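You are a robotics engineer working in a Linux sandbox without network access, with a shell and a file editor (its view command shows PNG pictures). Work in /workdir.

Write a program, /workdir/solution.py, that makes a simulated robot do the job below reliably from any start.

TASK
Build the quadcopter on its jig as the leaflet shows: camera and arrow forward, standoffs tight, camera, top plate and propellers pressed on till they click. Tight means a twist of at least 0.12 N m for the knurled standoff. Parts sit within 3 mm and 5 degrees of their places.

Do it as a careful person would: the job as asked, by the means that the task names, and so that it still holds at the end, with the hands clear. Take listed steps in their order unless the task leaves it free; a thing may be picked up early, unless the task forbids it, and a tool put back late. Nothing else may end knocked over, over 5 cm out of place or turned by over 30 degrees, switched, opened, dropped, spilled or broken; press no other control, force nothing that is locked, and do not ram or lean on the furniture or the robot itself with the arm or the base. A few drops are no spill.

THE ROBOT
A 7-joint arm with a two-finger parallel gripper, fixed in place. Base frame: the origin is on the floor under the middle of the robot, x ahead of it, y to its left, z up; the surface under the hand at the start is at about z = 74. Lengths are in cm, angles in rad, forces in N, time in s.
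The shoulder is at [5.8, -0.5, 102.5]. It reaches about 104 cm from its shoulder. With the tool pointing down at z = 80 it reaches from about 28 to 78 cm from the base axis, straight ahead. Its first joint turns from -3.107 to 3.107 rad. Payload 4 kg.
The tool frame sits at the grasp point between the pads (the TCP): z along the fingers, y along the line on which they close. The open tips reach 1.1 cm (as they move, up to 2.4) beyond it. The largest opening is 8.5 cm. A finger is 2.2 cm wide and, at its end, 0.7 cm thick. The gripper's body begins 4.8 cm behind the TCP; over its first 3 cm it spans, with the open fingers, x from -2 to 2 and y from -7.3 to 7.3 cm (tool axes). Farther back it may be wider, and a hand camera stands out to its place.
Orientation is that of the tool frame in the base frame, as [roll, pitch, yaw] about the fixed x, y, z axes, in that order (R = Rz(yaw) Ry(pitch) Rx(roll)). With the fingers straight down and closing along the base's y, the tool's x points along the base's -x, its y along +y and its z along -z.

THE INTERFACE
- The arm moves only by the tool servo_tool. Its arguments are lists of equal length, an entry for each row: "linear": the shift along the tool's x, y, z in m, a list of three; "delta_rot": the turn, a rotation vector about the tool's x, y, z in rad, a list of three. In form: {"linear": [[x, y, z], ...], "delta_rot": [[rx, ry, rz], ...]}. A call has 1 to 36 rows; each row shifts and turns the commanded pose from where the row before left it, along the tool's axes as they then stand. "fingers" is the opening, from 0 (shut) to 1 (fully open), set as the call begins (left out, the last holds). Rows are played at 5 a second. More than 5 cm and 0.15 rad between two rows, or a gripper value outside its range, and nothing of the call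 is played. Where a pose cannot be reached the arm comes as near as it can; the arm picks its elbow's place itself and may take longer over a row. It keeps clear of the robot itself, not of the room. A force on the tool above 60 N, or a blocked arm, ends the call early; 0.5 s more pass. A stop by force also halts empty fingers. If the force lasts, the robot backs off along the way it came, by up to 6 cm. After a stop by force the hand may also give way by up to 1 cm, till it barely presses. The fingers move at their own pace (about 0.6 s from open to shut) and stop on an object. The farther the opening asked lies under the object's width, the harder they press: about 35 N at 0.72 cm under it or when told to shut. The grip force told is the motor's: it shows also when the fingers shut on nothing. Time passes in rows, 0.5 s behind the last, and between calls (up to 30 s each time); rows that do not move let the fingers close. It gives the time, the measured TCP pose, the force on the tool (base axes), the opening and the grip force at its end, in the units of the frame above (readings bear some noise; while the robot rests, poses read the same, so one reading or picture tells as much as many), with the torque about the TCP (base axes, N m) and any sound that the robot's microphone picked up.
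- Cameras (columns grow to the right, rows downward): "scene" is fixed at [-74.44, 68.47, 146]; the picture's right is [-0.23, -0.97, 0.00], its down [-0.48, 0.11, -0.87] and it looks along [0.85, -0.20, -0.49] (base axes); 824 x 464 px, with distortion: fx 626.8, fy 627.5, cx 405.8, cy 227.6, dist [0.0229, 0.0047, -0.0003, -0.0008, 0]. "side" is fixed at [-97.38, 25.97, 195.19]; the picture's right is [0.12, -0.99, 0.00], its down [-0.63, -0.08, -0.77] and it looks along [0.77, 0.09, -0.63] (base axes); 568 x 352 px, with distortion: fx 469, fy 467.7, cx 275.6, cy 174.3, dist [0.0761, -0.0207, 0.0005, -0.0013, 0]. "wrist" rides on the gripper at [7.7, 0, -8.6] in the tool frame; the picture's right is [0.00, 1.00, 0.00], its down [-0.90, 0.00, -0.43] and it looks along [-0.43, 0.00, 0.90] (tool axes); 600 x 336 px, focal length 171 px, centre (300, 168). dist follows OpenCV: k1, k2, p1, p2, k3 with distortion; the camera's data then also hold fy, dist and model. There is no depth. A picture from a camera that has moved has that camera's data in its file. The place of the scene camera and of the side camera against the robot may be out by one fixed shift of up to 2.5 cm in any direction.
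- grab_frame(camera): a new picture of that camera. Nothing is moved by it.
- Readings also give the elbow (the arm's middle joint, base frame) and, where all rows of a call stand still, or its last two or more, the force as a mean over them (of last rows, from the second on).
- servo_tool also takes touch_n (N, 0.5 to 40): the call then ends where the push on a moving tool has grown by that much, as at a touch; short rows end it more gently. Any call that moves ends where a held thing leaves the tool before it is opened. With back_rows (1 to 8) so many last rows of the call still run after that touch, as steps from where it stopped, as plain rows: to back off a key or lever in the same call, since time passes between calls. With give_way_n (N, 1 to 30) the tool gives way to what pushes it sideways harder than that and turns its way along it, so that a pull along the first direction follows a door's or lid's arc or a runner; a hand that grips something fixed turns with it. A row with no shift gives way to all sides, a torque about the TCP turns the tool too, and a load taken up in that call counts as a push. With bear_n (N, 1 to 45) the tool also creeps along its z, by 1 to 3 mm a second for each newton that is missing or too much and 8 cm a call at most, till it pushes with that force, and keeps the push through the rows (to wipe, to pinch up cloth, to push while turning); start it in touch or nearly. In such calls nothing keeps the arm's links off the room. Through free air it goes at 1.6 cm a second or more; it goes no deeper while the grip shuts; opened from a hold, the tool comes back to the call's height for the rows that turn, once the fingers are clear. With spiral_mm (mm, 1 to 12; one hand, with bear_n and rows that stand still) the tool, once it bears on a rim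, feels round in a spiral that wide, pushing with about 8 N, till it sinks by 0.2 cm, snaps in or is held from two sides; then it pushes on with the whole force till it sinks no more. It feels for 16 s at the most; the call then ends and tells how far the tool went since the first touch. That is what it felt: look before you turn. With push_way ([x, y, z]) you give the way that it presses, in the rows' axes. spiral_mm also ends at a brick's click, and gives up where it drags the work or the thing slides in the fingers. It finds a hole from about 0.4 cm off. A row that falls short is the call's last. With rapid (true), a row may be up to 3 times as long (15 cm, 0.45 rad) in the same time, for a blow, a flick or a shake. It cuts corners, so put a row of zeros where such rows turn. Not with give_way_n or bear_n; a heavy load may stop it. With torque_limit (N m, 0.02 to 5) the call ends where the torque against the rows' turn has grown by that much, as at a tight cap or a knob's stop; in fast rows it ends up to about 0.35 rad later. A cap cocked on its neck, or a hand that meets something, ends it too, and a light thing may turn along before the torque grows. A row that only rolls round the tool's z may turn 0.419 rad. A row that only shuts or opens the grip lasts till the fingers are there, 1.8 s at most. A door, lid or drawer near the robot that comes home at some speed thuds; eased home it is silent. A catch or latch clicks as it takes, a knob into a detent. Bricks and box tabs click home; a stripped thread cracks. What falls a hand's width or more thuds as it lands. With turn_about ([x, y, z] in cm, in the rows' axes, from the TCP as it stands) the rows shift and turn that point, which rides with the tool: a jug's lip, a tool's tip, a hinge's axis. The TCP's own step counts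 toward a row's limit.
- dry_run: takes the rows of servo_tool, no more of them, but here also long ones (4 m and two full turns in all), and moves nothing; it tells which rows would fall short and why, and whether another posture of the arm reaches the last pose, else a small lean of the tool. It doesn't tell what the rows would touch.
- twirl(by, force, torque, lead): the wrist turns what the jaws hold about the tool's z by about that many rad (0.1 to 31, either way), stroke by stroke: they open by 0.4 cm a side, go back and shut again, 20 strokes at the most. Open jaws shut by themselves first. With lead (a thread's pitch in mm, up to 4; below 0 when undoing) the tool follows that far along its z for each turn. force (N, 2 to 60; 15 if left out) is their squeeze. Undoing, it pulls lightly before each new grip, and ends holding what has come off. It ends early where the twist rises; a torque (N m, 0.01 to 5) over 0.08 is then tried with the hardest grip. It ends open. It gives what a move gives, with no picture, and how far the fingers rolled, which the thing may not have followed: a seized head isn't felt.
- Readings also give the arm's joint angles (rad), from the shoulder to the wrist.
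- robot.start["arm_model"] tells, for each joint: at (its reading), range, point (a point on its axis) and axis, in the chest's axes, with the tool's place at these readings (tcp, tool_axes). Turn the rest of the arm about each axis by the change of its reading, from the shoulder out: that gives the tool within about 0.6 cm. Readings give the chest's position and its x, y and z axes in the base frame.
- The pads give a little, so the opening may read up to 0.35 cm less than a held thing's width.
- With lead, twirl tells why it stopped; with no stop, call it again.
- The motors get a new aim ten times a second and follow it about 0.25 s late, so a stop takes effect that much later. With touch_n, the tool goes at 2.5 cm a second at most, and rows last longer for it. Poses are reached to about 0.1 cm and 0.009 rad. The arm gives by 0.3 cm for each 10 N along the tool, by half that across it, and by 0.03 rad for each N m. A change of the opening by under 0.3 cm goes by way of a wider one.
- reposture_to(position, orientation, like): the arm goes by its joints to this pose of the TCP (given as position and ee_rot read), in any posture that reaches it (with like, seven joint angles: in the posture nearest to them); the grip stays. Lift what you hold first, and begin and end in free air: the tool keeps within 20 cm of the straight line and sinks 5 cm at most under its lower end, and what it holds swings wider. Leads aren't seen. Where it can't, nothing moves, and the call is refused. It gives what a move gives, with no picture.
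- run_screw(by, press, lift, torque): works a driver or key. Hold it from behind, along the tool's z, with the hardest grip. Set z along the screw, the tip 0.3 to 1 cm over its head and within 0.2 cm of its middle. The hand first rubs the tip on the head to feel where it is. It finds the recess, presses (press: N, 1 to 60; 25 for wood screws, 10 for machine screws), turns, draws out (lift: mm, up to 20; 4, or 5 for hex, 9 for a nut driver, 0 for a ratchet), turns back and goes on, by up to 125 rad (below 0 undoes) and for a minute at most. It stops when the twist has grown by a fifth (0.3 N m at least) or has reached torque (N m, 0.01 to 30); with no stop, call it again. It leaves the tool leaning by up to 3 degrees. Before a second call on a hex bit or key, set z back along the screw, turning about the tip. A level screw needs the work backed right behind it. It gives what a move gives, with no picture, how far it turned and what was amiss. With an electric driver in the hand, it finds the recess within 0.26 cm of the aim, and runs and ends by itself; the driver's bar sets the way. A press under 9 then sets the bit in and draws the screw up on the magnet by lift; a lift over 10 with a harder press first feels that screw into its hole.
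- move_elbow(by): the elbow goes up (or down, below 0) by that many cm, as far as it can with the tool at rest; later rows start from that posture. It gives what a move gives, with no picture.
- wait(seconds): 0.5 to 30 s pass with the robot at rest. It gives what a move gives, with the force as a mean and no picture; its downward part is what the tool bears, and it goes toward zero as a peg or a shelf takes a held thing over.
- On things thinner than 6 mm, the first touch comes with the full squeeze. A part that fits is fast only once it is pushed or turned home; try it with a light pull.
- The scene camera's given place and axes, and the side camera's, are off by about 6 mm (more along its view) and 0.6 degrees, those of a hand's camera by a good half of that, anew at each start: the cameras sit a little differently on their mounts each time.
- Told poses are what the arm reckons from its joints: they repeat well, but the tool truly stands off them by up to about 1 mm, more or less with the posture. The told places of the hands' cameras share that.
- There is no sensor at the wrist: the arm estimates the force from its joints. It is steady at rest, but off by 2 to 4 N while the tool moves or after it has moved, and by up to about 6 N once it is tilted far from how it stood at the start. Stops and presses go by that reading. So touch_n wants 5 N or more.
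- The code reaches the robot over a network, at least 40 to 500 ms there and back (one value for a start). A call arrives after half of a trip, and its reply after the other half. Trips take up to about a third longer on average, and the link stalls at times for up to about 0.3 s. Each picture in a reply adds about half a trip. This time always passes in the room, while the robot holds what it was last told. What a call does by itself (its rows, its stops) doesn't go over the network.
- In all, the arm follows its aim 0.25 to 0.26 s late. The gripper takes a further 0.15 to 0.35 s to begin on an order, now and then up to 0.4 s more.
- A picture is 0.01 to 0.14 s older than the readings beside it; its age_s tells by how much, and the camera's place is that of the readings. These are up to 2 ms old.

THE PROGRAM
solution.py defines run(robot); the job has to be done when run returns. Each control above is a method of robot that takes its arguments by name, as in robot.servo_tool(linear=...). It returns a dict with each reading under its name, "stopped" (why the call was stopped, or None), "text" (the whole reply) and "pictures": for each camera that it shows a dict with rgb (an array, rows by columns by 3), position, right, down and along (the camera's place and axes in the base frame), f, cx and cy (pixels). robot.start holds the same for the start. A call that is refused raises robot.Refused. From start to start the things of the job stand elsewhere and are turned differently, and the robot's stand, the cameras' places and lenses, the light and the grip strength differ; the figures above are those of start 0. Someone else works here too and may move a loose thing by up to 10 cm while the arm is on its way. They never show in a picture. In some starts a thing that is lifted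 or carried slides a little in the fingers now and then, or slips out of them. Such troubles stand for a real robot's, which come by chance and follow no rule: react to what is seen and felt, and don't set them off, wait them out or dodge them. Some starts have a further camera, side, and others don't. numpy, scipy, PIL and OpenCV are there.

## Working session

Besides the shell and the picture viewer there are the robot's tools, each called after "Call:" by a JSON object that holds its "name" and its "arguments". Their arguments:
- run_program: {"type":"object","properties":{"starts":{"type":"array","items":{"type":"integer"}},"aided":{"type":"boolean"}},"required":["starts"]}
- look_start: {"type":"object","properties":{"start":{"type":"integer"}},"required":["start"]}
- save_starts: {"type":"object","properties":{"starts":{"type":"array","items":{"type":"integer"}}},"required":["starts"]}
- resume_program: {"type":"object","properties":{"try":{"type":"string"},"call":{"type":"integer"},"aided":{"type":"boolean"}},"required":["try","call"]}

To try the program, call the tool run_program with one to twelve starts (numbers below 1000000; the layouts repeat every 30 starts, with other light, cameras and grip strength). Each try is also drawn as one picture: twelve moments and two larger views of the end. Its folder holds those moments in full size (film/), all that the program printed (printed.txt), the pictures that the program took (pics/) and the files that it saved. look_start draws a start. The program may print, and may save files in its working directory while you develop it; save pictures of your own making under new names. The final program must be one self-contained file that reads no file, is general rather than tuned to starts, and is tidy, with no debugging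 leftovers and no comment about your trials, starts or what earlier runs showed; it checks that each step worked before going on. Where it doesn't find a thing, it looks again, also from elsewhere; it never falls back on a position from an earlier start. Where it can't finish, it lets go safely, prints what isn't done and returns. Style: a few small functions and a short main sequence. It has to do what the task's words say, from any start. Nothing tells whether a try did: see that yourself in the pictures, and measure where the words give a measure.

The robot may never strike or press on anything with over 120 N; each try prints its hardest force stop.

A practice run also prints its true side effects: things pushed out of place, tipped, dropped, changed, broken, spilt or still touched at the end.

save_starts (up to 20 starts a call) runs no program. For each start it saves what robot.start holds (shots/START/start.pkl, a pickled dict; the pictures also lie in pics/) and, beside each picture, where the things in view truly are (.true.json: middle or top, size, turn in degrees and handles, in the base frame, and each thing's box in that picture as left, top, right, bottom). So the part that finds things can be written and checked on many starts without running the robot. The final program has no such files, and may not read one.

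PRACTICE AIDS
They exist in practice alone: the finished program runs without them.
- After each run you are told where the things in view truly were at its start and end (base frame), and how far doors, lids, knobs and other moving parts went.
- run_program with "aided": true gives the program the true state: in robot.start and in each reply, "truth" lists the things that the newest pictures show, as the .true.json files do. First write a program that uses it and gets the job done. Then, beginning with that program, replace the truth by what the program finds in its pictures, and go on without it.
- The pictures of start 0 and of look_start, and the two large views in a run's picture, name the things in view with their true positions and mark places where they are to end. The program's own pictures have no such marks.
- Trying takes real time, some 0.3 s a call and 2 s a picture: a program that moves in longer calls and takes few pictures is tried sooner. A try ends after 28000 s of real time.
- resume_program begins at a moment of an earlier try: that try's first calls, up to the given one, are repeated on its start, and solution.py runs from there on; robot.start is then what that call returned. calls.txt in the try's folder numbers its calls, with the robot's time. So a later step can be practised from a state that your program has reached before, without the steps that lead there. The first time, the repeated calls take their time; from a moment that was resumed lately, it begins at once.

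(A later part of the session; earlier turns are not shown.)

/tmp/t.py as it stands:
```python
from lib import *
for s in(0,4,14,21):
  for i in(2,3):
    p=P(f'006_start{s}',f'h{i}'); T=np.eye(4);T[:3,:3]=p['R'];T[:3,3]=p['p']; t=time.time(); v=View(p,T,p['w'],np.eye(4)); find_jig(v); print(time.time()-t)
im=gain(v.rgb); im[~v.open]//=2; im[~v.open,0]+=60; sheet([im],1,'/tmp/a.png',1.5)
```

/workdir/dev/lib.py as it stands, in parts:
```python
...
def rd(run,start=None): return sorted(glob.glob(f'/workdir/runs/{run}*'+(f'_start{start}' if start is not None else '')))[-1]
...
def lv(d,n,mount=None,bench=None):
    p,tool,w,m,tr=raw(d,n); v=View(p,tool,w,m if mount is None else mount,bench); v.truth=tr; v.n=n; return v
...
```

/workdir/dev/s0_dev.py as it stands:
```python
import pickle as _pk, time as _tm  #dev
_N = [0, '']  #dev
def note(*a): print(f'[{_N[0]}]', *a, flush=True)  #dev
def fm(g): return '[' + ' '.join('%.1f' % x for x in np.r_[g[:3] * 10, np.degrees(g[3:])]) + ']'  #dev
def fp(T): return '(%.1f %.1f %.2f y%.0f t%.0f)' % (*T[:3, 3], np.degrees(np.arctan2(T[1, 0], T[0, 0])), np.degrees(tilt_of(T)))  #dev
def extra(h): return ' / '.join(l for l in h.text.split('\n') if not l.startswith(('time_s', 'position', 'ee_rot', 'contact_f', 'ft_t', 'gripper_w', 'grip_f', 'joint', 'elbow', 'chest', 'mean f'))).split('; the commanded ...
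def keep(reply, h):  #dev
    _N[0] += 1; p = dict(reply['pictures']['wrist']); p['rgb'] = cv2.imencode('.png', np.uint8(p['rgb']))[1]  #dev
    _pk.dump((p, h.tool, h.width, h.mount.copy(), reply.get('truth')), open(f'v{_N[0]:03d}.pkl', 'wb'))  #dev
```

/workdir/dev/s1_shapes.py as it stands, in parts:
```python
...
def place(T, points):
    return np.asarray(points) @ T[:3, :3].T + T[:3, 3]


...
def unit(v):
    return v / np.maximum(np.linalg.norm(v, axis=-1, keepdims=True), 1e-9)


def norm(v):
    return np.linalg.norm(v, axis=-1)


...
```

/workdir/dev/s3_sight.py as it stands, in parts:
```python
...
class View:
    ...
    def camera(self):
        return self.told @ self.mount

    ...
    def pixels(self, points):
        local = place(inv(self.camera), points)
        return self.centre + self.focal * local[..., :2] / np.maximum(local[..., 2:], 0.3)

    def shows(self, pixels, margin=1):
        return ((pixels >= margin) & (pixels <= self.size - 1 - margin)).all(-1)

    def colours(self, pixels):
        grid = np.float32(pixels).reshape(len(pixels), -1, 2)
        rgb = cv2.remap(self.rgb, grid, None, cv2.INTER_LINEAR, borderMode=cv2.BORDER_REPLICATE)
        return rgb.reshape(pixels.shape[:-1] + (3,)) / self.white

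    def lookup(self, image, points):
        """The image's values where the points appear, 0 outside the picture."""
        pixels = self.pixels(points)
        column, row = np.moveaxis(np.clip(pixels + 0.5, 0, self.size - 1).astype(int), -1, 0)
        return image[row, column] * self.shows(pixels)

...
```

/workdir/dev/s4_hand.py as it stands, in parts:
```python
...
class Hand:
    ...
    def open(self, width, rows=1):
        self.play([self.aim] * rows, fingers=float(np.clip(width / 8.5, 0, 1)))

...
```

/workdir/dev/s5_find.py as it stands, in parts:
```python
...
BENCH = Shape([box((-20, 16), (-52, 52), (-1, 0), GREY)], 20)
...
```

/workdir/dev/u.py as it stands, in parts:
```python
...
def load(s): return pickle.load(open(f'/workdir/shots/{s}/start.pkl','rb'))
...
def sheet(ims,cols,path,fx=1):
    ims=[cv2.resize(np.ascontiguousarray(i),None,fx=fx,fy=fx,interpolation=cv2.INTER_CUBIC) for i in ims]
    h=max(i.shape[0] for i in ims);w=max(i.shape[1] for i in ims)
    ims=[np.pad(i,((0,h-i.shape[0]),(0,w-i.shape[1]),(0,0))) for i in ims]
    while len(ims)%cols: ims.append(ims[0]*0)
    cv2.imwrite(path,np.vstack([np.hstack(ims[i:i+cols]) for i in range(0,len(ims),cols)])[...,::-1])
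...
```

```bash
cd /workdir/dev; cat s4_hand.py s5_find.py lib.py; cat x2.py
```

```text
# ---------------------------------------------------------------- the arm

SHOULDER = np.array([6, 0, 102.5])
UPPER_ARM, FOREARM, WRIST = 42.1, 31.4, 30.95
DOWN = pose(turn=np.pi * X)


def bearing(T):
    """The direction in which the arm stretches out for this pose of the tool."""
    wrist = place(T, -WRIST * Z) - SHOULDER
    return np.arctan2(wrist[1], wrist[0])


def lean_and_heading(T):
    lean = swing(Z, -T[:3, 2])
    ahead = pose(turn=-lean) @ T[:, 0]
    return lean, np.arctan2(ahead[1], ahead[0])


def tool_pose(at, heading, lean=(0, 0, 0)):
    return pose(at, lean) @ yawed(heading) @ DOWN


def between(A, B, step=4.5, turn=0.14):
    """Poses from A to B. The hand turns the way that keeps the last joint off its stop."""
    (lean_a, heading_a), (lean_b, heading_b) = lean_and_heading(A), lean_and_heading(B)
    heading_a, heading_b = (bearing(T) + wrap(h - bearing(T)) for T, h in ((A, heading_a), (B, heading_b)))
    if abs(wrap(heading_b - heading_a)) < 0.1 and norm((B - A)[:3, 3]) < 10:
        heading_b = heading_a + wrap(heading_b - heading_a)
    angle = abs(heading_b - heading_a) + norm(lean_b - lean_a)
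    count = int(max(norm((B - A)[:3, 3]) / step, angle / turn)) + 1
    return [tool_pose((A + t * (B - A))[:3, 3], heading_a + t * (heading_b - heading_a), lean_a + t * (lean_b - lean_a))
            for t in np.arange(1, count + 1) / count]


class Hand:
    """The robot. `tool` is the measured pose of the TCP, `aim` the commanded one."""

    def __init__(self, robot):
        self.robot, self.mount = robot, np.eye(4)
        self.read(robot.start)
        self.aim = self.tool

    def read(self, reply):
        self.tool = pose(reply["position"], Rotation.from_euler("xyz", reply["ee_rot"]).as_rotvec())
        self.width, self.force = reply["gripper_width"], np.array(reply["contact_force"])
        self.joints, self.text, self.stopped = np.array(reply["joint angles"]), reply["text"], reply["stopped"]

    def rows(self, poses):
        steps = [inv(A) @ B for A, B in zip([self.aim, *poses], poses)]
        return dict(linear=[(S[:3, 3] / 100).tolist() for S in steps], delta_rot=[turn_of(S).tolist() for S in steps])

    def play(self, poses, **options):
        """Move through the poses. Tells whether all of them were played."""
        for first in range(0, len(poses), 36):
            chunk = poses[first:first + 36]
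            self.read(self.robot.servo_tool(**self.rows(chunk), **options))
            if self.stopped or "out of reach" in self.text:
                self.aim = self.tool
                return False
            self.aim = chunk[-1]
        return True

    def go(self, *goals, step=4.5, **options):
        poses = [T for A, B in zip([self.aim, *goals], goals) for T in between(A, B, step)]
        done = self.play(poses, **options)
        if "touch_n" not in options and "bear_n" not in options:
            self.sync()
        return done

    def sync(self):
        """In free air the tool follows its aim, so a lasting difference is an error of the aim."""
        off = gap(self.tool, self.aim, np.zeros(3))
        share = 1 if norm(off[:3]) > 0.2 or norm(off[3:]) > 0.02 else 0.25
        self.aim = nudged(self.aim, share * off, self.aim[:3, 3])

    def open(self, width, rows=1):
        self.play([self.aim] * rows, fingers=float(np.clip(width / 8.5, 0, 1)))

    def look(self, bench=None):
        reply = self.robot.grab_frame(camera="wrist")
        keep(reply, self)  #dev
        return View(reply["pictures"]["wrist"], self.tool, self.width, self.mount, bench)

    def unfold(self, goal):
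        """Go to the goal with the elbow up and the arm in one plane."""
        like = [bearing(goal), 0.4, 0, 1.4, 0, 1.3, wrap(lean_and_heading(goal)[1] - bearing(goal))]
        angles = Rotation.from_matrix(goal[:3, :3]).as_euler("xyz")
        try:
            self.read(self.robot.reposture_to(position=goal[:3, 3].tolist(), orientation=angles.tolist(), like=like))
            self.aim = self.tool
        except self.robot.Refused:
            note('refused')  #dev
            self.go(goal)


# ---------------------------------------------------------------- finding the jig

BENCH_HEIGHT = 74.0
JIG = Shape(jig_pieces(), 0.25)
BENCH = Shape([box((-20, 16), (-52, 52), (-1, 0), GREY)], 20)
LENS, LINE_OF_SIGHT = np.array([7.7, 0, -8.6]), np.array([-0.43, 0, 0.9])


def over(radius, azimuth, z, roll):
    """The tool pointing down, placed about the shoulder."""
    return tool_pose(SHOULDER * [1, 1, 0] + polar(radius, azimuth, z), azimuth + roll)


def facing(point, heading, lean, z):
    """The tool at height z, with the point in the middle of its picture."""
    T = tool_pose((0, 0, 0), heading) @ pose(turn=lean * Y)
    lens, sight = place(T, LENS), place(T, LINE_OF_SIGHT)
    return shifted(T, point + sight * (z + lens[2] - point[2]) / sight[2] - lens)


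def spots(image, radius):
    """How much a round spot stands out from its surroundings."""
    span = np.arange(-int(radius) - 5, int(radius) + 6)
    away = np.hypot(*np.meshgrid(span, span))
    inner, ring = away < radius - 0.5, (away > radius + 1) & (away < radius + 5)
    return cv2.filter2D(image, -1, inner / inner.sum() - ring / ring.sum())


def peaks(image, apart, count):
    rows, columns = np.nonzero(image >= cv2.dilate(image, np.ones((apart, apart))))
    order = np.argsort(-image[rows, columns])[:count]
    return list(zip(rows[order], columns[order]))


def find_jig(view, cell=0.3):
    """The hub and its four posts are yellower than what is round them."""
    span = np.arange(-50, 50, cell)
    grid = np.dstack([*np.meshgrid(view.eye[0] + span, view.eye[1] + span), np.full((len(span),) * 2, BENCH_HEIGHT + 2.6)])
    colours = view.colours(view.pixels(grid))
    yellow = (colours[..., :2].min(-1) - colours[..., 2]) / (colours.max(-1) + 0.2) * view.lookup(view.open, grid)
    yellow = np.float32(np.clip(yellow, -0.03, 0.13))
    hubs = spots(yellow, 3.4 / cell)
    posts = np.pad(cv2.dilate(spots(yellow, 1.1 / cell), np.ones((3, 3))), 50)
    angles = np.arange(0, np.pi / 2, 0.015)[:, None] + DIAGONALS
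    down, right = (np.int32((14 / cell * f(angles)).round()) + 50 for f in (np.sin, np.cos))
    guesses = []
    for row, column in peaks(hubs, 9, 20):
        scores = posts[row + down, column + right].clip(0).sum(1) + 2 * hubs[row, column]
        guesses.append((scores.max(), pose(grid[row, column] - 2.6 * Z, (angles[scores.argmax(), 0] - np.pi / 4) * Z)))
    fits = [fit(JIG, T, [view], slack=(1, 1, 1, .02, .02, .1))[0] for _, T in sorted(guesses, key=lambda g: -g[0])[:3]]
    jig, share = max((front(T, [view]) for T in fits), key=lambda found: found[1])
    note('jig', round(share, 2), fp(jig))  #dev
    return jig if share > 0.3 else None


def front(jig, views):
    """Turn the jig's pose so that the arrow fits. Where the arrow is hidden, the front is toward the robot."""
    turned = [jig @ yawed(quarter) for quarter in QUARTERS]
    shares = [support([Edges(JIG, T, view, (), 2) for view in views], T) for T in turned]
    best = np.argmax([share + 0.06 * T[:3, 0] @ unit(SHOULDER - T[:3, 3]) for share, T in zip(shares, turned)])
    return turned[best], shares[best]


def calibrate(jig, views):
    """Fit the jig's pose and the camera's mount together."""
    mount = views[0].mount
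    for reach in (12, 9, 7, 5, 4, 3, 2, 2):
        H, g = np.diag([1, 1, 1, 1e6, 1e6, 1, 1, 1, 1, 1e3, 1e3, 1e3]), np.zeros(12)
        g[3:5] = 1e6 * swing(Z, jig[:3, 2])[:2]
        found = [Edges(JIG, jig, view, (), reach) for view in views]
        for edges in found:
            misfit, J = edges.misfit(jig), np.hstack(edges.slopes(jig, jig[:3, 3]))
            weighted = J.T * edges.weights(misfit, 0.6 * reach)
            H, g = H + weighted @ J, g + weighted @ misfit
        step = -np.linalg.solve(H, g)
        jig, mount[:] = nudged(jig, step[:6], jig[:3, 3]), mount @ pose(step[6:9], step[9:])
    note('calibrated', fp(jig), fm(gap(mount, np.eye(4), np.zeros(3))), [round(support([e], jig), 2) for e in found])  #dev
    return front(jig, views)


def locate_jig(hand):
    hand.unfold(over(42, 0.35, 104, 0))
    for radius, azimuth in ((42, .35), (46, .8), (44, -.2), (52, .35), (46, 1.3), (46, -.8)):
        hand.go(over(radius, azimuth, 104, 0), fingers=1)
        views = [hand.look()]
        jig = find_jig(views[0])
        if jig is None:
            continue
        ahead = bearing(jig @ DOWN)
        for roll, lean, z in ((0, -.3, 17), (-1.3, .35, 18), (-2.4, -.45, 13), (0, 0, 13), (1.3, .35, 18), (2.4, -.45, 13)):
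            hand.go(facing(place(jig, 2.5 * Z), ahead + roll, lean, jig[2, 3] + z))
            views.append(hand.look((BENCH, jig)))
        jig, share = calibrate(jig, views)
        if share > 0.35:
            return jig, views
        hand.mount[:] = np.eye(4)
        hand.go(shifted(hand.aim, 15 * Z))
    return None, []
import sys,glob,os,pickle,json,time; sys.path.insert(0,'/workdir/dev')
from u import sheet,gain,truth,P
for f in ['s1_shapes.py','s0_dev.py']+sorted(os.path.basename(f) for f in glob.glob('/workdir/dev/s[2-9]_*.py')): exec(compile(open('/workdir/dev/'+f).read(),f,'exec'))
np.set_printoptions(precision=2,suppress=True,linewidth=200)
def rd(run,start=None): return sorted(glob.glob(f'/workdir/runs/{run}*'+(f'_start{start}' if start is not None else '')))[-1]
def raw(d,n):
    p,tool,w,m,tr=pickle.load(open(f'{d}/v{n:03d}.pkl','rb')); p['rgb']=cv2.imdecode(p['rgb'],1); return p,tool,w,m,tr
def lv(d,n,mount=None,bench=None):
    p,tool,w,m,tr=raw(d,n); v=View(p,tool,w,m if mount is None else mount,bench); v.truth=tr; v.n=n; return v
def pics(d,ns,cols=4,box=(150,40,450,280),fx=1.5,path='/tmp/a.png'):
    L=[]
    for n in ns:
        im=np.ascontiguousarray(gain(raw(d,n)[0]['rgb'],1.35)[box[1]:box[3],box[0]:box[2]]); cv2.putText(im,str(n),(3,14),0,.5,(255,0,255),1); L.append(im)
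    sheet(L,cols,path,fx)

import pickle, os, time
STATE='/workdir/dev/state22.pkl'
def say(h,t):
    extra=[l for l in h.text.split('\n') if not l.startswith(('time_s','position','ee_rot','contact_f','ft_t','gripper_w','grip_f','joint','elbow','chest'))]
    print('  ',t,'F',h.force,'w',h.width,' / '.join(extra).replace('the force on the tool changed by as much as was asked; the commanded pose now lies on the row\'s line, as far along as the tool got','TOUCH')[:260])
def fm(g): return str(np.r_[g[:3]*10,np.degrees(g[3:])].round(1))
N=[0]
def look(h,name):
    o=h.robot.grab_frame(camera='wrist'); v=View(o['pictures']['wrist'],h.tool,h.width,h.mount); N[0]+=1
    pickle.dump((o['pictures']['wrist'],h.tool,h.width,h.mount.copy()),open(f'v{N[0]:03d}_{name}.pkl','wb')); v.truth=o.get('truth'); return v
SH=dict(bot=Shape(plate(2.9,1.3,.27)+pins(DIAGONALS,4.5,.2,(.27,4.9))),red=Shape(arm_pieces(RED)),blue=Shape(arm_pieces(BLUE)),clamp=Shape(clamp_pieces()),
  so=Shape([disc(.59,(0,1.82),GOLD),disc(.8,(1.82,3.18),GOLD)],.12),cam=Shape(camera_pieces(),.12),esc=Shape(controller_pieces(),.15),fc=Shape(flight_pieces(),.15),
  top=Shape(plate(2.61,1.11,.2)+[disc(2,(.2,1.48),WHITE,sides=36)]),pr=Shape(propeller_pieces(RED)),pb=Shape(propeller_pieces(BLUE)))
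JIG=Shape(jig_pieces(),.25)
def pz(c,yaw,off=0): return pose(c,np.radians(yaw)*Z)@pose((off,0,0))
D=DIAGONALS
# kind, seed, seat, grip(x,width,tip), headings, entry height, press
STEPS=[('red',pz((37.2,36.2,74.6),-47,-8.48),pose((-15.5,-8.5,0),np.pi/2*Z),(9.5,1.8,.05),[0,np.pi],1,0),
 ('bot',pz((39.3,52.4,74.6),-137),pose(2.5*Z),(3.18,6.75,2.0),[np.pi],.6,0),
 ('blue',pz((25.3,42.9,74.6),-119,-8.48),pose(2.78*Z,D[0]*Z),(7.8,1.8,.05),[0,np.pi],4.6,0),
 ('red',None,pose(2.78*Z,D[3]*Z),(7.8,1.8,.05),[0,np.pi],4.6,0),
 ('red',pz((2.2,67.7,74.5),153,-8.48),pose(2.78*Z,D[1]*Z),(10.5,1.8,.05),[0,np.pi],4.6,0),
 ('clamp',pz((62.1,1.1,74),-53,-1.25),pose(3.28*Z),(1.3,3.3,.7),[np.pi],4.1,0),
 ('so',pz((24.9,52.9,74),0),pose(polar(4.5,D[0],3.48)),(0,1.6,2.05),None,3.9,0),
 ('so',pz((15.5,60.4,74.5),0),pose(polar(4.5,D[1],3.48)),(0,1.6,2.05),None,3.9,0),
 ('esc',pz((43.9,25,75.2),-135,.4),pose(3.48*Z),(0,3.7,.1),[np.pi],2,0),
 ('fc',pz((49,31.5,74),-158),pose(4.28*Z),(0,3.7,.1),[np.pi],1.2,0),
 ('top',pz((60.6,14.7,74),-83),pose(6.68*Z),(0,4,.35),QUARTERS,.7,25),
 ('pr',pz((-3.1,58,74),-40),pose(polar(14,D[3],5.18),D[3]*Z),(0,1.8,.1),[0,np.pi],.8,25)]
def roll(T): return abs(wrap(lean_and_heading(T)[1]-bearing(T)))
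def high(T,z): T=T.copy(); T[2,3]=max(z,T[2,3]); return T
def calibrate(h,J):
    A=bearing(J@DOWN); V=[]
    for hd,lean,z in[(2.4,-.5,86),(1.4,.35,90),(0,-.35,86),(-1.4,.35,90),(-2.4,-.45,86)]:
        T=tool_pose((0,0,0),A+hd)@pose(turn=lean*Y); c=place(T,[7.7,0,-8.6]); d=T[:3,:3]@[-.43,0,.9]
        h.go(shifted(T,J[:3,3]+2*Z+d*(z+c[2]-76)/d[2]-c)); V.append(look(h,'jig'))
    for r in(10,8,6,4,3,2,2):
        H=np.diag([1,1,1,1e4,1e4,1,1,1,1,100,100,100.]); g=np.zeros(12)
        for v in V:
            e=Edges(JIG,J,v,[],r); m=e.misfit(J); S=np.hstack(e.slopes(J,J[:3,3])); w=e.weights(m,r*.6); H+=(S.T*w)@S; g+=(S.T*w)@m
        s=-np.linalg.solve(H,g); J=nudged(J,s[:6],J[:3,3]); h.mount[:]=h.mount@pose(s[6:9],s[9:])
    print('jig',J[:3,3].round(2),turn_of(J).round(4),h.mount[:3,3].round(3),turn_of(h.mount).round(4)); return J
def run(robot):
    h=Hand(robot); J=calibrate(h,pz((36.64,43.77,74),-135)); built=[(JIG,J)]
    for k,T,seat,(gx,w,tip),heads,entry,press in STEPS:
        sh=SH[k]; S=J@seat; T=J@STEPS[0][2] if T is None else T; print(k,robot.wait(seconds=.5)['time_s'])
        Gs=[pose((gx,0,tip+reach_of_tips(w)),a*Z)@DOWN for a in(heads if heads is not None else np.arange(12)*np.pi/6)]
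        G=min(Gs,key=lambda G:max(roll(T@G),roll(S@G))) if k not in('red','blue') else min(Gs,key=lambda G:(max(roll(T@G),roll(S@G))>2.9,G[0,0]))
        up=pose(-6*Z); V=[]
        h.go(high(h.aim,91),high(T@G,91),shifted(T@G@up,T[:3,:3]@[0,5,0]),fingers=1); V.append(look(h,k+'_a'))
        h.go(T@G@up@pose(-2*X)); V.append(look(h,k+'_b'))
        T2,sup=fit(sh,T,V,built,(10,7,5,3,2),(1,1,1,.3,.3,.3 if k!='so' else .001)); print('   fit',fm(gap(T2,T,sh.middle)),round(sup,2)); T=T2
        h.go(T@G@pose(-2.5*Z),fingers=(w+.9)/8.5); h.go(T@G@pose(-.3*Z),step=.5,touch_n=8); h.go(T@G,step=.2,touch_n=10); say(h,'down '+fm(gap(h.tool,T@G,np.zeros(3))))
        h.open(0,4); say(h,'shut'); held=inv(G)
        hover=shifted(S@G,(entry+.7)*Z)
        h.go(high(h.aim,87.5),high(hover,87.5),hover); say(h,'hover'); v=look(h,k+'_h')
        P,sup=fit(sh,h.tool@held,[v],built,(6,4,3,2,2),(.3,.3,.3,.1,.1,.1 if k!='so' else .001)); print('   held',fm(gap(inv(h.tool)@P,held,sh.middle)),round(sup,2)); held=inv(h.tool)@P
        for s_,T_ in built[:2]:
            P2,sup=fit(s_,T_,[v],[(sh,P)]+[b for b in built if b[0] is not s_],(2,2),(.1,.1,.05,.002,.002,.02)); print('   base',fm(gap(P2,T_,s_.middle)),round(sup,2))
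        goal=S@inv(held); h.go(shifted(goal,(entry+.3)*Z)); print('   at',fm(gap(h.tool@held,S,np.zeros(3))))
        ok=h.go(shifted(goal,-.12*Z),step=.25,touch_n=7); say(h,'in '+fm(gap(h.tool@held,S,np.zeros(3))))
        if k!='so' and (h.tool@held)[2,3]-S[2,3]>.2 and not press:
            h.play([h.aim]*3,bear_n=10,spiral_mm=3); h.aim=h.tool; say(h,'spiral '+fm(gap(h.tool@held,S,np.zeros(3))))
        if press:
            h.play([h.aim]*10,bear_n=press); h.aim=shifted(h.tool,-.03*h.force[2]*Z); say(h,'press '+fm(gap(h.tool@held,S,np.zeros(3))))
        look(h,k+'_i')
        if k=='so':
            for i in range(4):
                o=robot.twirl(by=12,force=15,torque=.2,lead=.8); h.read(o); h.aim=h.tool; say(h,'twirl '+fm(gap(h.tool@held,S,np.zeros(3))))
                print('   ',[t['centre'] for t in look(h,'tw').truth if 'stand' in t['name'] and abs(t['centre'][0]-S[0,3])<1 and abs(t['centre'][1]-S[1,3])<1])
                if 'twist' in h.text or 'torque' in str(h.stopped): break
        else: h.open(w+.7)
        h.go(shifted(h.aim,6*Z)); v=look(h,k+'_z')
        P,sup=fit(sh,S,[v],built,(5,3,2),(.3,.3,.3,.1,.1,.1 if k!='so' else .001)); print('   end',fm(gap(P,S,sh.middle)),round(sup,2),[(t['centre'],t['yaw'],t.get('tilt')) for t in v.truth if norm(np.array(t['centre'])-place(S,sh.middle))<1.3])
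        built+=[(sh,S)]*(entry!=1)
```

```bash
cd /workdir/dev; cat t.py; cat u.py | head -60; ls ../runs | head -50; ls ../runs/010_start0 | head -40
```

```text
from lib import *
import warnings; warnings.simplefilter('ignore')
L=[]
for s in(0,1,2,3,4,5,6,7,8,9,14,19):
    d=rd('010',s); J,m=pickle.load(open(d+'/jig.pkl','rb')); V=[lv(d,n,m,(BENCH,J)) for n in range(8,23)]
    c=.25; x,y=np.meshgrid(np.arange(-50,35,c),np.arange(-78,78,c),indexing='ij'); G=place(J,np.dstack([x,y,0*x+.3]))
    acc=np.zeros(x.shape+(3,)); W=np.zeros(x.shape)
    for v in V:
        w=v.lookup(v.open,G)/(norm(G-v.eye)/(v.eye[2]-74))**24; acc+=v.colours(v.pixels(G))*w[...,None]; W+=w
    im=np.uint8(np.clip(acc/(W[...,None]+1e-30)*170,0,255))
    for k in range(-70,71,10):
        for j in range(-40,31,10): cv2.circle(im,(int((k+78)/c),int((j+50)/c)),1,(255,0,255),-1)
    cv2.putText(im,str(s),(3,16),0,.6,(255,0,0),2); L.append(im)
sheet(L,3,'/tmp/a.png')
import pickle, json, numpy as np, cv2
def load(s): return pickle.load(open(f'/workdir/shots/{s}/start.pkl','rb'))
def truth(s):
    T={}
    for c in ('scene','side','wrist'):
        try: d=json.load(open(f'/workdir/shots/{s}/pics/000_{c}.true.json'))
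        except Exception as e: continue
        for t in d['things']: T[(t['name'],tuple(t['centre']))]=t
    return list(T.values())
def ray(p,u,v):
    K=np.array([[p['f'],0,p['cx']],[0,p.get('fy',p['f']),p['cy']],[0,0,1.]])
    x,y=cv2.undistortPoints(np.array([[[u,v]]],float),K,np.array(p.get('dist',[0]*5),float))[0,0]
    return x*np.array(p['right'])+y*np.array(p['down'])+np.array(p['along'])
def hit(p,u,v,z):
    r=ray(p,u,v);o=np.array(p['position']);return o+r*(z-o[2])/r[2]
def W(path): return pickle.load(open(path,'rb'))['pictures']['wrist']
def tri(obs):
    A=np.zeros((3,3));b=np.zeros(3)
    for p,u,v in obs:
        r=ray(p,u,v);r/=np.linalg.norm(r);M=np.eye(3)-np.outer(r,r);A+=M;b+=M@p['position']
    return np.linalg.solve(A,b)
def proj(p,X):
    d=np.asarray(X,float)-p['position'];z=d@p['along']
    return np.stack([p['cx']+p['f']*(d@p['right'])/z,p['cy']+p['f']*(d@p['down'])/z],-1)
def sheet(ims,cols,path,fx=1):
    ims=[cv2.resize(np.ascontiguousarray(i),None,fx=fx,fy=fx,interpolation=cv2.INTER_CUBIC) for i in ims]
    h=max(i.shape[0] for i in ims);w=max(i.shape[1] for i in ims)
    ims=[np.pad(i,((0,h-i.shape[0]),(0,w-i.shape[1]),(0,0))) for i in ims]
    while len(ims)%cols: ims.append(ims[0]*0)
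    cv2.imwrite(path,np.vstack([np.hstack(ims[i:i+cols]) for i in range(0,len(ims),cols)])[...,::-1])
def P(run,n): return pickle.load(open(f'/workdir/runs/{run}/{n}.pkl','rb'))
def gain(im,g=1.4): return np.clip(im.astype(float)*g,0,255).astype(np.uint8)
def crop(p,c,r,size=420,g=1.4):
    """virtual camera aimed at c showing +-r cm, world-up upright"""
    c=np.array(c,float);f=c-p['position'];D=np.linalg.norm(f);f/=D
    up=np.array([0,0,1.]) if abs(f[2])<.97 else np.array(p['down'])
    x=np.cross(f,up);x/=np.linalg.norm(x);y=np.cross(f,x)
    u,v=np.meshgrid(np.linspace(-r,r,size),np.linspace(-r,r,size))
    uv=proj(p,c+u[...,None]*x+v[...,None]*y).astype(np.float32)
    return gain(cv2.remap(p['rgb'],uv[...,0]-.5,uv[...,1]-.5,cv2.INTER_CUBIC),g)
import glob,os
def VS(run,lo,hi,cols=4,path='/tmp/a.png',box=(130,20,470,300),fx=1.4,only=None):
    L=[]
    for f in sorted(glob.glob(f'/workdir/runs/{run}*/v*.pkl')):
        n=os.path.basename(f)[:-4]
        if (only is None and lo<=int(n[1:4])<=hi) or (only and int(n[1:4]) in only):
            im=np.ascontiguousarray(gain(np.array(pickle.load(open(f,'rb'))[0]['rgb']),1.4)[box[1]:box[3],box[0]:box[2]]); cv2.putText(im,n,(3,12),0,.45,(255,0,255),1); L.append(im)
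    sheet(L,cols,path,fx)
003_start0
004_start22
005_start0
005_start14
005_start21
005_start4
006_start0
006_start14
006_start21
006_start4
007_start22
008_start22
009_start22
010_start0
010_start1
010_start14
010_start19
010_start2
010_start3
010_start4
010_start5
010_start6
010_start7
010_start8
010_start9
calls.txt
film
film.png
jig.pkl
pics
printed.txt
solution.py
v001.pkl
v002.pkl
v003.pkl
v004.pkl
v005.pkl
v006.pkl
v007.pkl
v008.pkl
v009.pkl
v010.pkl
v011.pkl
v012.pkl
v013.pkl
v014.pkl
v015.pkl
v016.pkl
v017.pkl
v018.pkl
v019.pkl
v020.pkl
v021.pkl
v022.pkl
```

View /tmp/a.png

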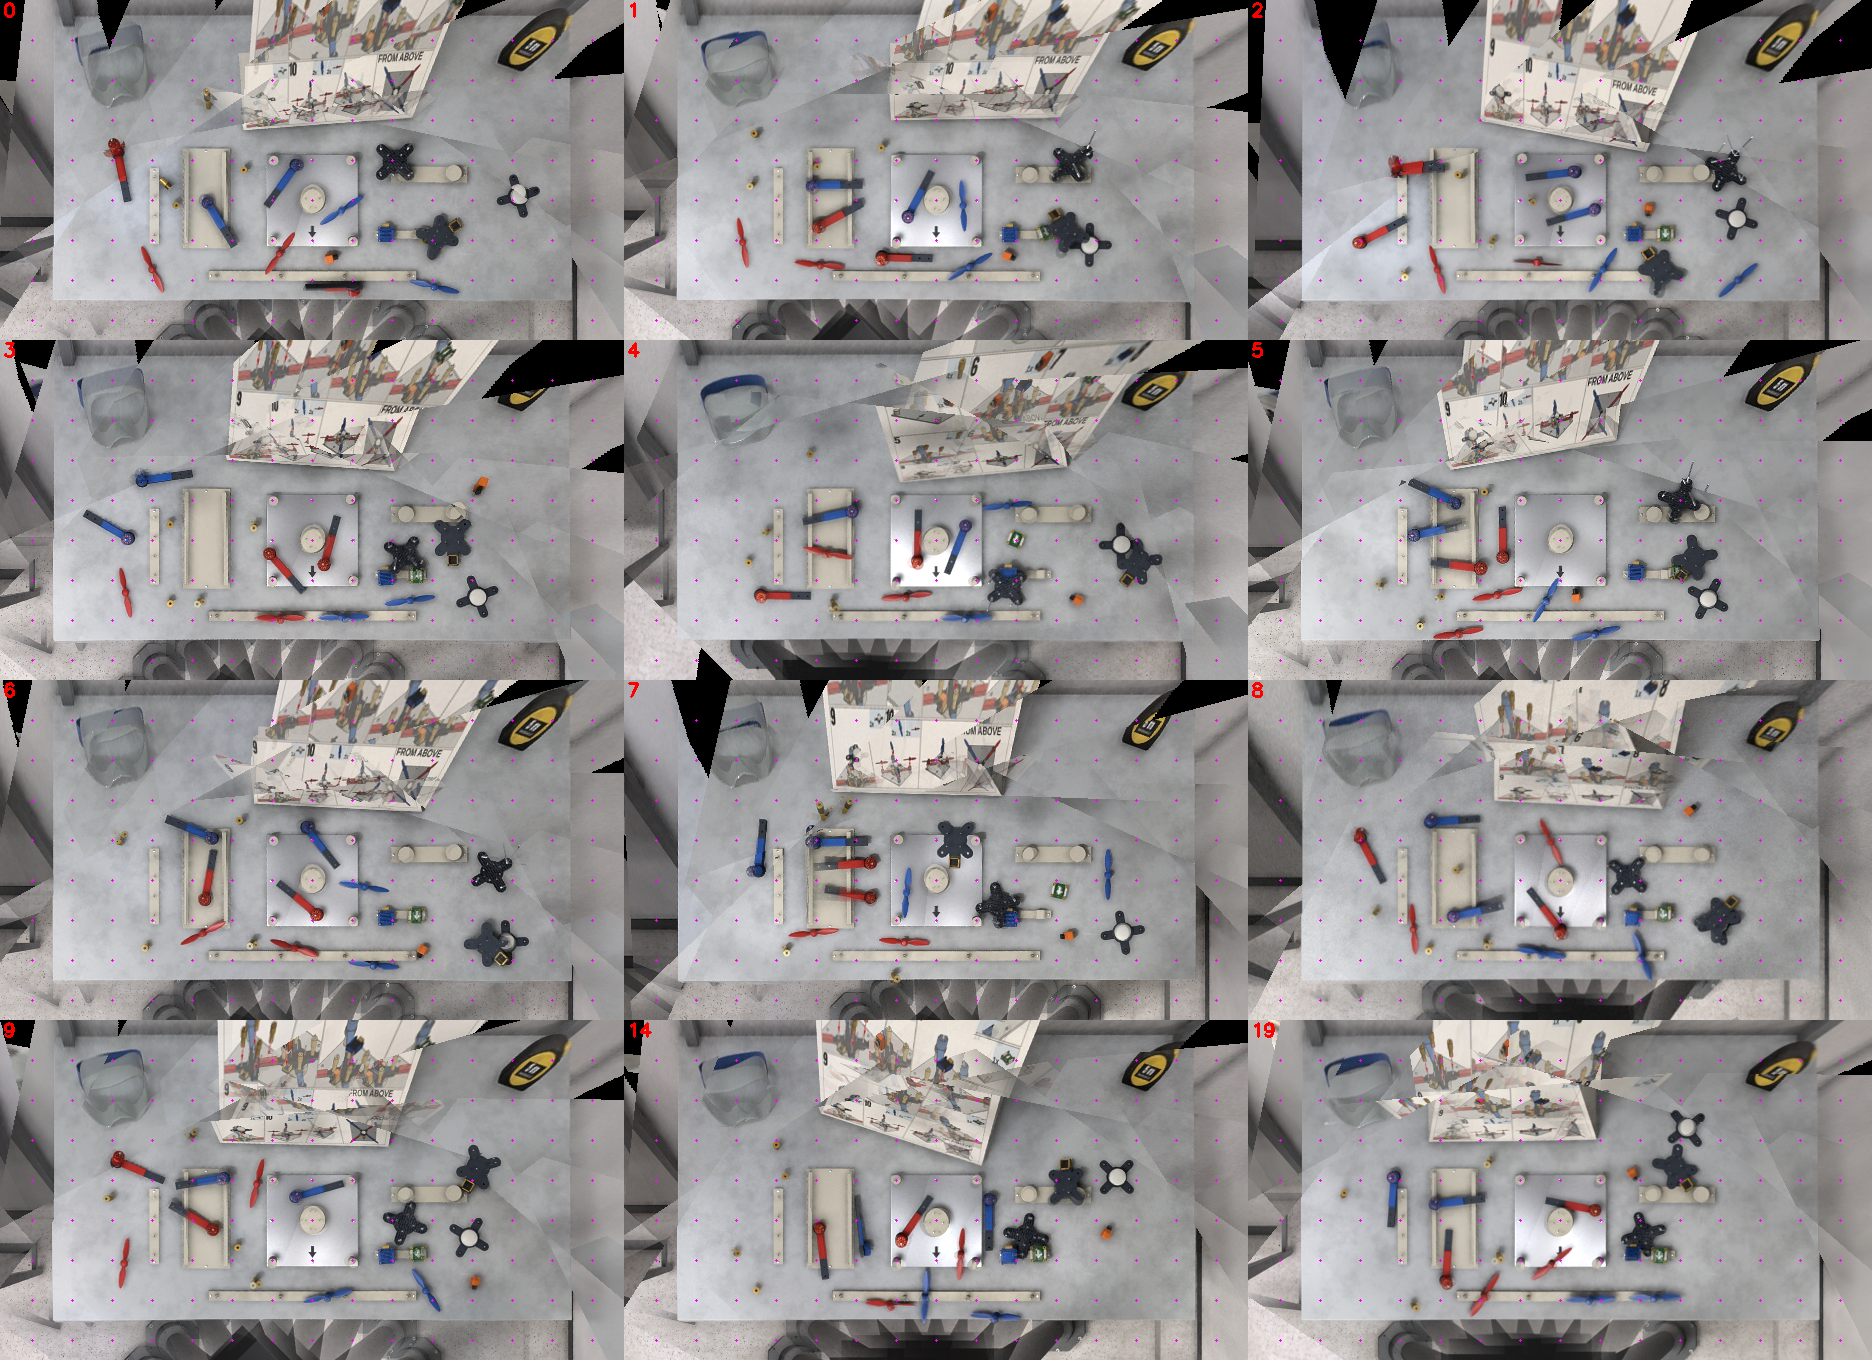

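```bash
cd /workdir/dev; cat pm.py | head -70; cat > t.py <<'E'
from lib import *
from u import crop
import warnings; warnings.simplefilter('ignore')
L=[]
def virt(v,c,r,size=460):
    f=c-v.eye;D=norm(f);f=f/D
    x=unit(np.cross(f,Z));y=np.cross(f,x)
    a,b=np.meshgrid(np.linspace(-r,r,size),np.linspace(-r*.6,r*.6,int(size*.6)))
    return np.uint8(np.clip(v.colours(v.pixels(c+a[...,None]*x+b[...,None]*y))*170,0,255))
for s,c,r in((3,(0,-26.5,1),14),(6,(1,-39.5,1),11),(7,(-6.5,29,1),11),(5,(8.5,22,1),9),(9,(19,-12,1),12),(8,(0,0,1),16)):
    d=rd('010',s); J,m=pickle.load(open(d+'/jig.pkl','rb')); V=[lv(d,n,m,(BENCH,J)) for n in range(2,23)]
    c=place(J,c); V=[v for v in V if v.lookup(v.open,c[None])[0] and v.shows(v.pixels(c),40)]
    V.sort(key=lambda v:(c-v.eye)@v.camera[:3,2])
    L+=[virt(v,c,r) for v in (V+V)[:4]]
sheet(L,4,'/tmp/a.png')
E
python3 t.py
```

```text
# parametric models (dev only)
from functools import lru_cache
def tip(w): return 1.1+np.sqrt(5.75**2-(w/2-.56)**2)-4.4
@lru_cache(None)
def hand_shape(w):
    y,t=w/2,tip(w)
    pad=box((-1.1,1.1),(y,y+.75),(t-3.8,t),DARK)
    back=(np.array([[a,b,c] for a in(-.8,.8) for b,c in[(y+.7,t-1),(y+1.5,t-2),(y+2,t-4),(y+.7,t-4)]]),DARK)
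    link=(np.array([[a,b,c] for a in(-2,2) for b,c in[(y,t-3.8),(y+1.3,t-3.8),(y+3.1,t-5.5),(6.5,-9.5),(.5,-9.5),(.5,-8.3)]]),DARK)
    return Shape(around([0,np.pi],pad,back,link)+[box((-3.1,3.1),(-2,2),(-9,-6.9),DARK),disc(3.8,(-16,-8.2),DARK)],.5)
D=dict(
 jig=dict(hr=3.4,hz=2.5,pr=1.1,pz=2.8,pd=14.,z=.6,a0=6.3,a1=7.7,a2=9.1,aw=.35,ah=1.0),
 bot=dict(r=2.85,d=4.5,l=1.3,t=.25),
 clamp=dict(r=2.85,d=4.5,l=1.3,t=.25,n=7.,nw=1.4,c=5.6,ci=1.0,co=1.3,h1=1.1,h2=.6,h3=.6),
 top=dict(r=2.6,d=4.5,l=1.1,t=.2,pr=2.,h=1.5),
 arm=dict(x0=1.35,w=.9,t=.5,s0=6.5,s1=12.4,sw=.9,sh=.75,pr=1.6,pt=.5,mr=1.4,m0=.9,m1=2.1,mt=1.1,m2=2.4,sz=0.),
 so=dict(r=.8,r0=.55,h0=1.8,h=3.2),
 cam=dict(a=.95,b=.93,h=2.1,lr=.6,lx=2.1,lz=1.3),
 esc=dict(a=1.75,b=1.75,z0=.1,z1=.3,sr=.33,h=.8,rx=1.15,r0=1.35,r1=1.8,rh=.8,cx=2.25,cr=.4,cz=.4,cl=.8,p=1.525),
 fc=dict(a=1.8,b=1.8,z0=.2,z1=.36,sr=.35,h=.72,rx=1.05,r0=1.35,r1=1.85,rh=.8,rz=.1,p=1.525,bx=1.1,by=.8,bz=.75,a0=-1.,a1=0.1,a2=1.1,aw=.22,ah=.68),
 prop=dict(r=.9,h=1.2,rt=.5,ht=1.7,z=.6,w0=.4,w1=.75,w2=.65,w3=.4,w4=.1,t0=.3,t1=.3,t2=.2,t3=.1,t4=.02,L=6.35),
)
class O:
    def __init__(s,d): s.__dict__.update(d)
def build(k,d=None,paint=RED):
    p=O(d or D[k])
    if k=='jig': return [disc(p.hr,(p.z,p.hz),BEIGE,sides=48)]+around(DIAGONALS,disc(p.pr,(p.z,p.pz),BEIGE,(p.pd,0)))+[box((p.a0,p.a1),(-p.aw,p.aw),(p.z-.01,p.z+.01),DARK),(np.array([[x,y,z] for x,y in[(p.a1,p.ah),(p.a1,-p.ah),(p.a2,0)] for z in(p.z-.01,p.z+.01)]),DARK)]
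    if k in('bot','clamp','top'):
        L=[disc(p.r,(0,p.t),DARK,sides=36)]+around(DIAGONALS,lobe(p.d,p.l,(0,p.t),DARK))
        if k=='bot': L+=around(DIAGONALS,disc(.2,(p.t,4.9),STEEL,(4.5,0),sides=6))
        if k=='clamp': L+=around(DIAGONALS,disc(.15,(p.t,2.2),STEEL,(2.157,0),sides=6))+[box((0,p.n),(-p.nw,p.nw),(0,p.t),DARK),box((p.c-p.ci,p.c+p.ci),(p.ci,p.co),(p.t,p.h1),GOLD),box((p.c-p.ci,p.c+p.ci),(-p.co,-p.ci),(p.t,p.h1),GOLD),box((p.c+p.ci,p.c+p.co),(-p.ci,p.ci),(p.t,p.h2),GOLD),box((p.c-p.co,p.c-p.ci),(-p.ci,p.ci),(p.t,p.h3),GOLD)]
        if k=='top': L+=[disc(p.pr,(p.t,p.h),WHITE,sides=36)]
        return L
    if k=='arm': return [box((p.x0,13),(-p.w,p.w),(0,p.t),DARK),box((p.s0,p.s1),(-p.sw,p.sw),(p.sz,p.sh),paint),disc(p.pr,(0,p.pt),DARK,(14,0)),disc(p.mr,(p.m0,p.m1),paint,(14,0)),disc(p.mr,(p.m1,p.m2),paint,(14,0),p.mt),disc(1.25,(p.pt,p.m0),DARK,(14,0)),disc(.25,(p.m2,3.2),STEEL,(14,0),sides=6)]
    if k=='so': return [disc(p.r0,(0,p.h0),GOLD),disc(p.r,(p.h0,p.h),GOLD)]
    if k=='cam': return [box((-p.a,p.a),(-p.b,p.b),(0,p.h),ORANGE)]+moved(pose((0,0,p.lz),np.pi/2*Y),disc(p.lr,(p.a,p.lx),DARK))
    if k=='esc': return [box((-p.a,p.a),(-p.b,p.b),(p.z0,p.z1),BLUE)]+around(QUARTERS,disc(p.sr,(0,p.h),BLUE,(p.p,p.p),sides=12))+around([0,np.pi],box((-p.rx,p.rx),(p.r0,p.r1),(p.z0,p.rh),BLUE))+moved(pose((-p.cx,0,p.cz),np.pi/2*X),disc(p.cr,(-p.cl,p.cl),GOLD,sides=12))
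    if k=='fc': return [box((-p.a,p.a),(-p.b,p.b),(p.z0,p.z1),GREEN)]+around(QUARTERS,disc(p.sr,(0,p.h),GOLD,(p.p,p.p),sides=12))+around([0,np.pi],box((-p.rx,p.rx),(p.r0,p.r1),(p.rz,p.rh),WHITE))+[box((-p.bx,p.bx),(-p.by,p.by),(p.z1,p.bz),GREEN),box((p.a0,p.a1),(-p.aw,p.aw),(p.bz-.01,p.bz+.02),WHITE),(np.array([[x,y,z] for x,y in[(p.a1,p.ah),(p.a1,-p.ah),(p.a2,0)] for z in(p.bz-.01,p.bz+.02)]),WHITE)]
    if k=='prop':
        S=[np.array([[x,s*w,p.z+s*t+e] for s in(-1,1) for e in(-.04,.04)]) for x,w,t in zip((.85,2.7,4.5,5.7,p.L),(p.w0,p.w1,p.w2,p.w3,p.w4),(p.t0,p.t1,p.t2,p.t3,p.t4))]
        return [disc(p.r,(0,p.h),paint),disc(p.r,(p.h,p.ht),paint,top=p.rt)]+around([0,np.pi],*[(np.vstack(S[i:i+2]),paint) for i in range(4)])
```

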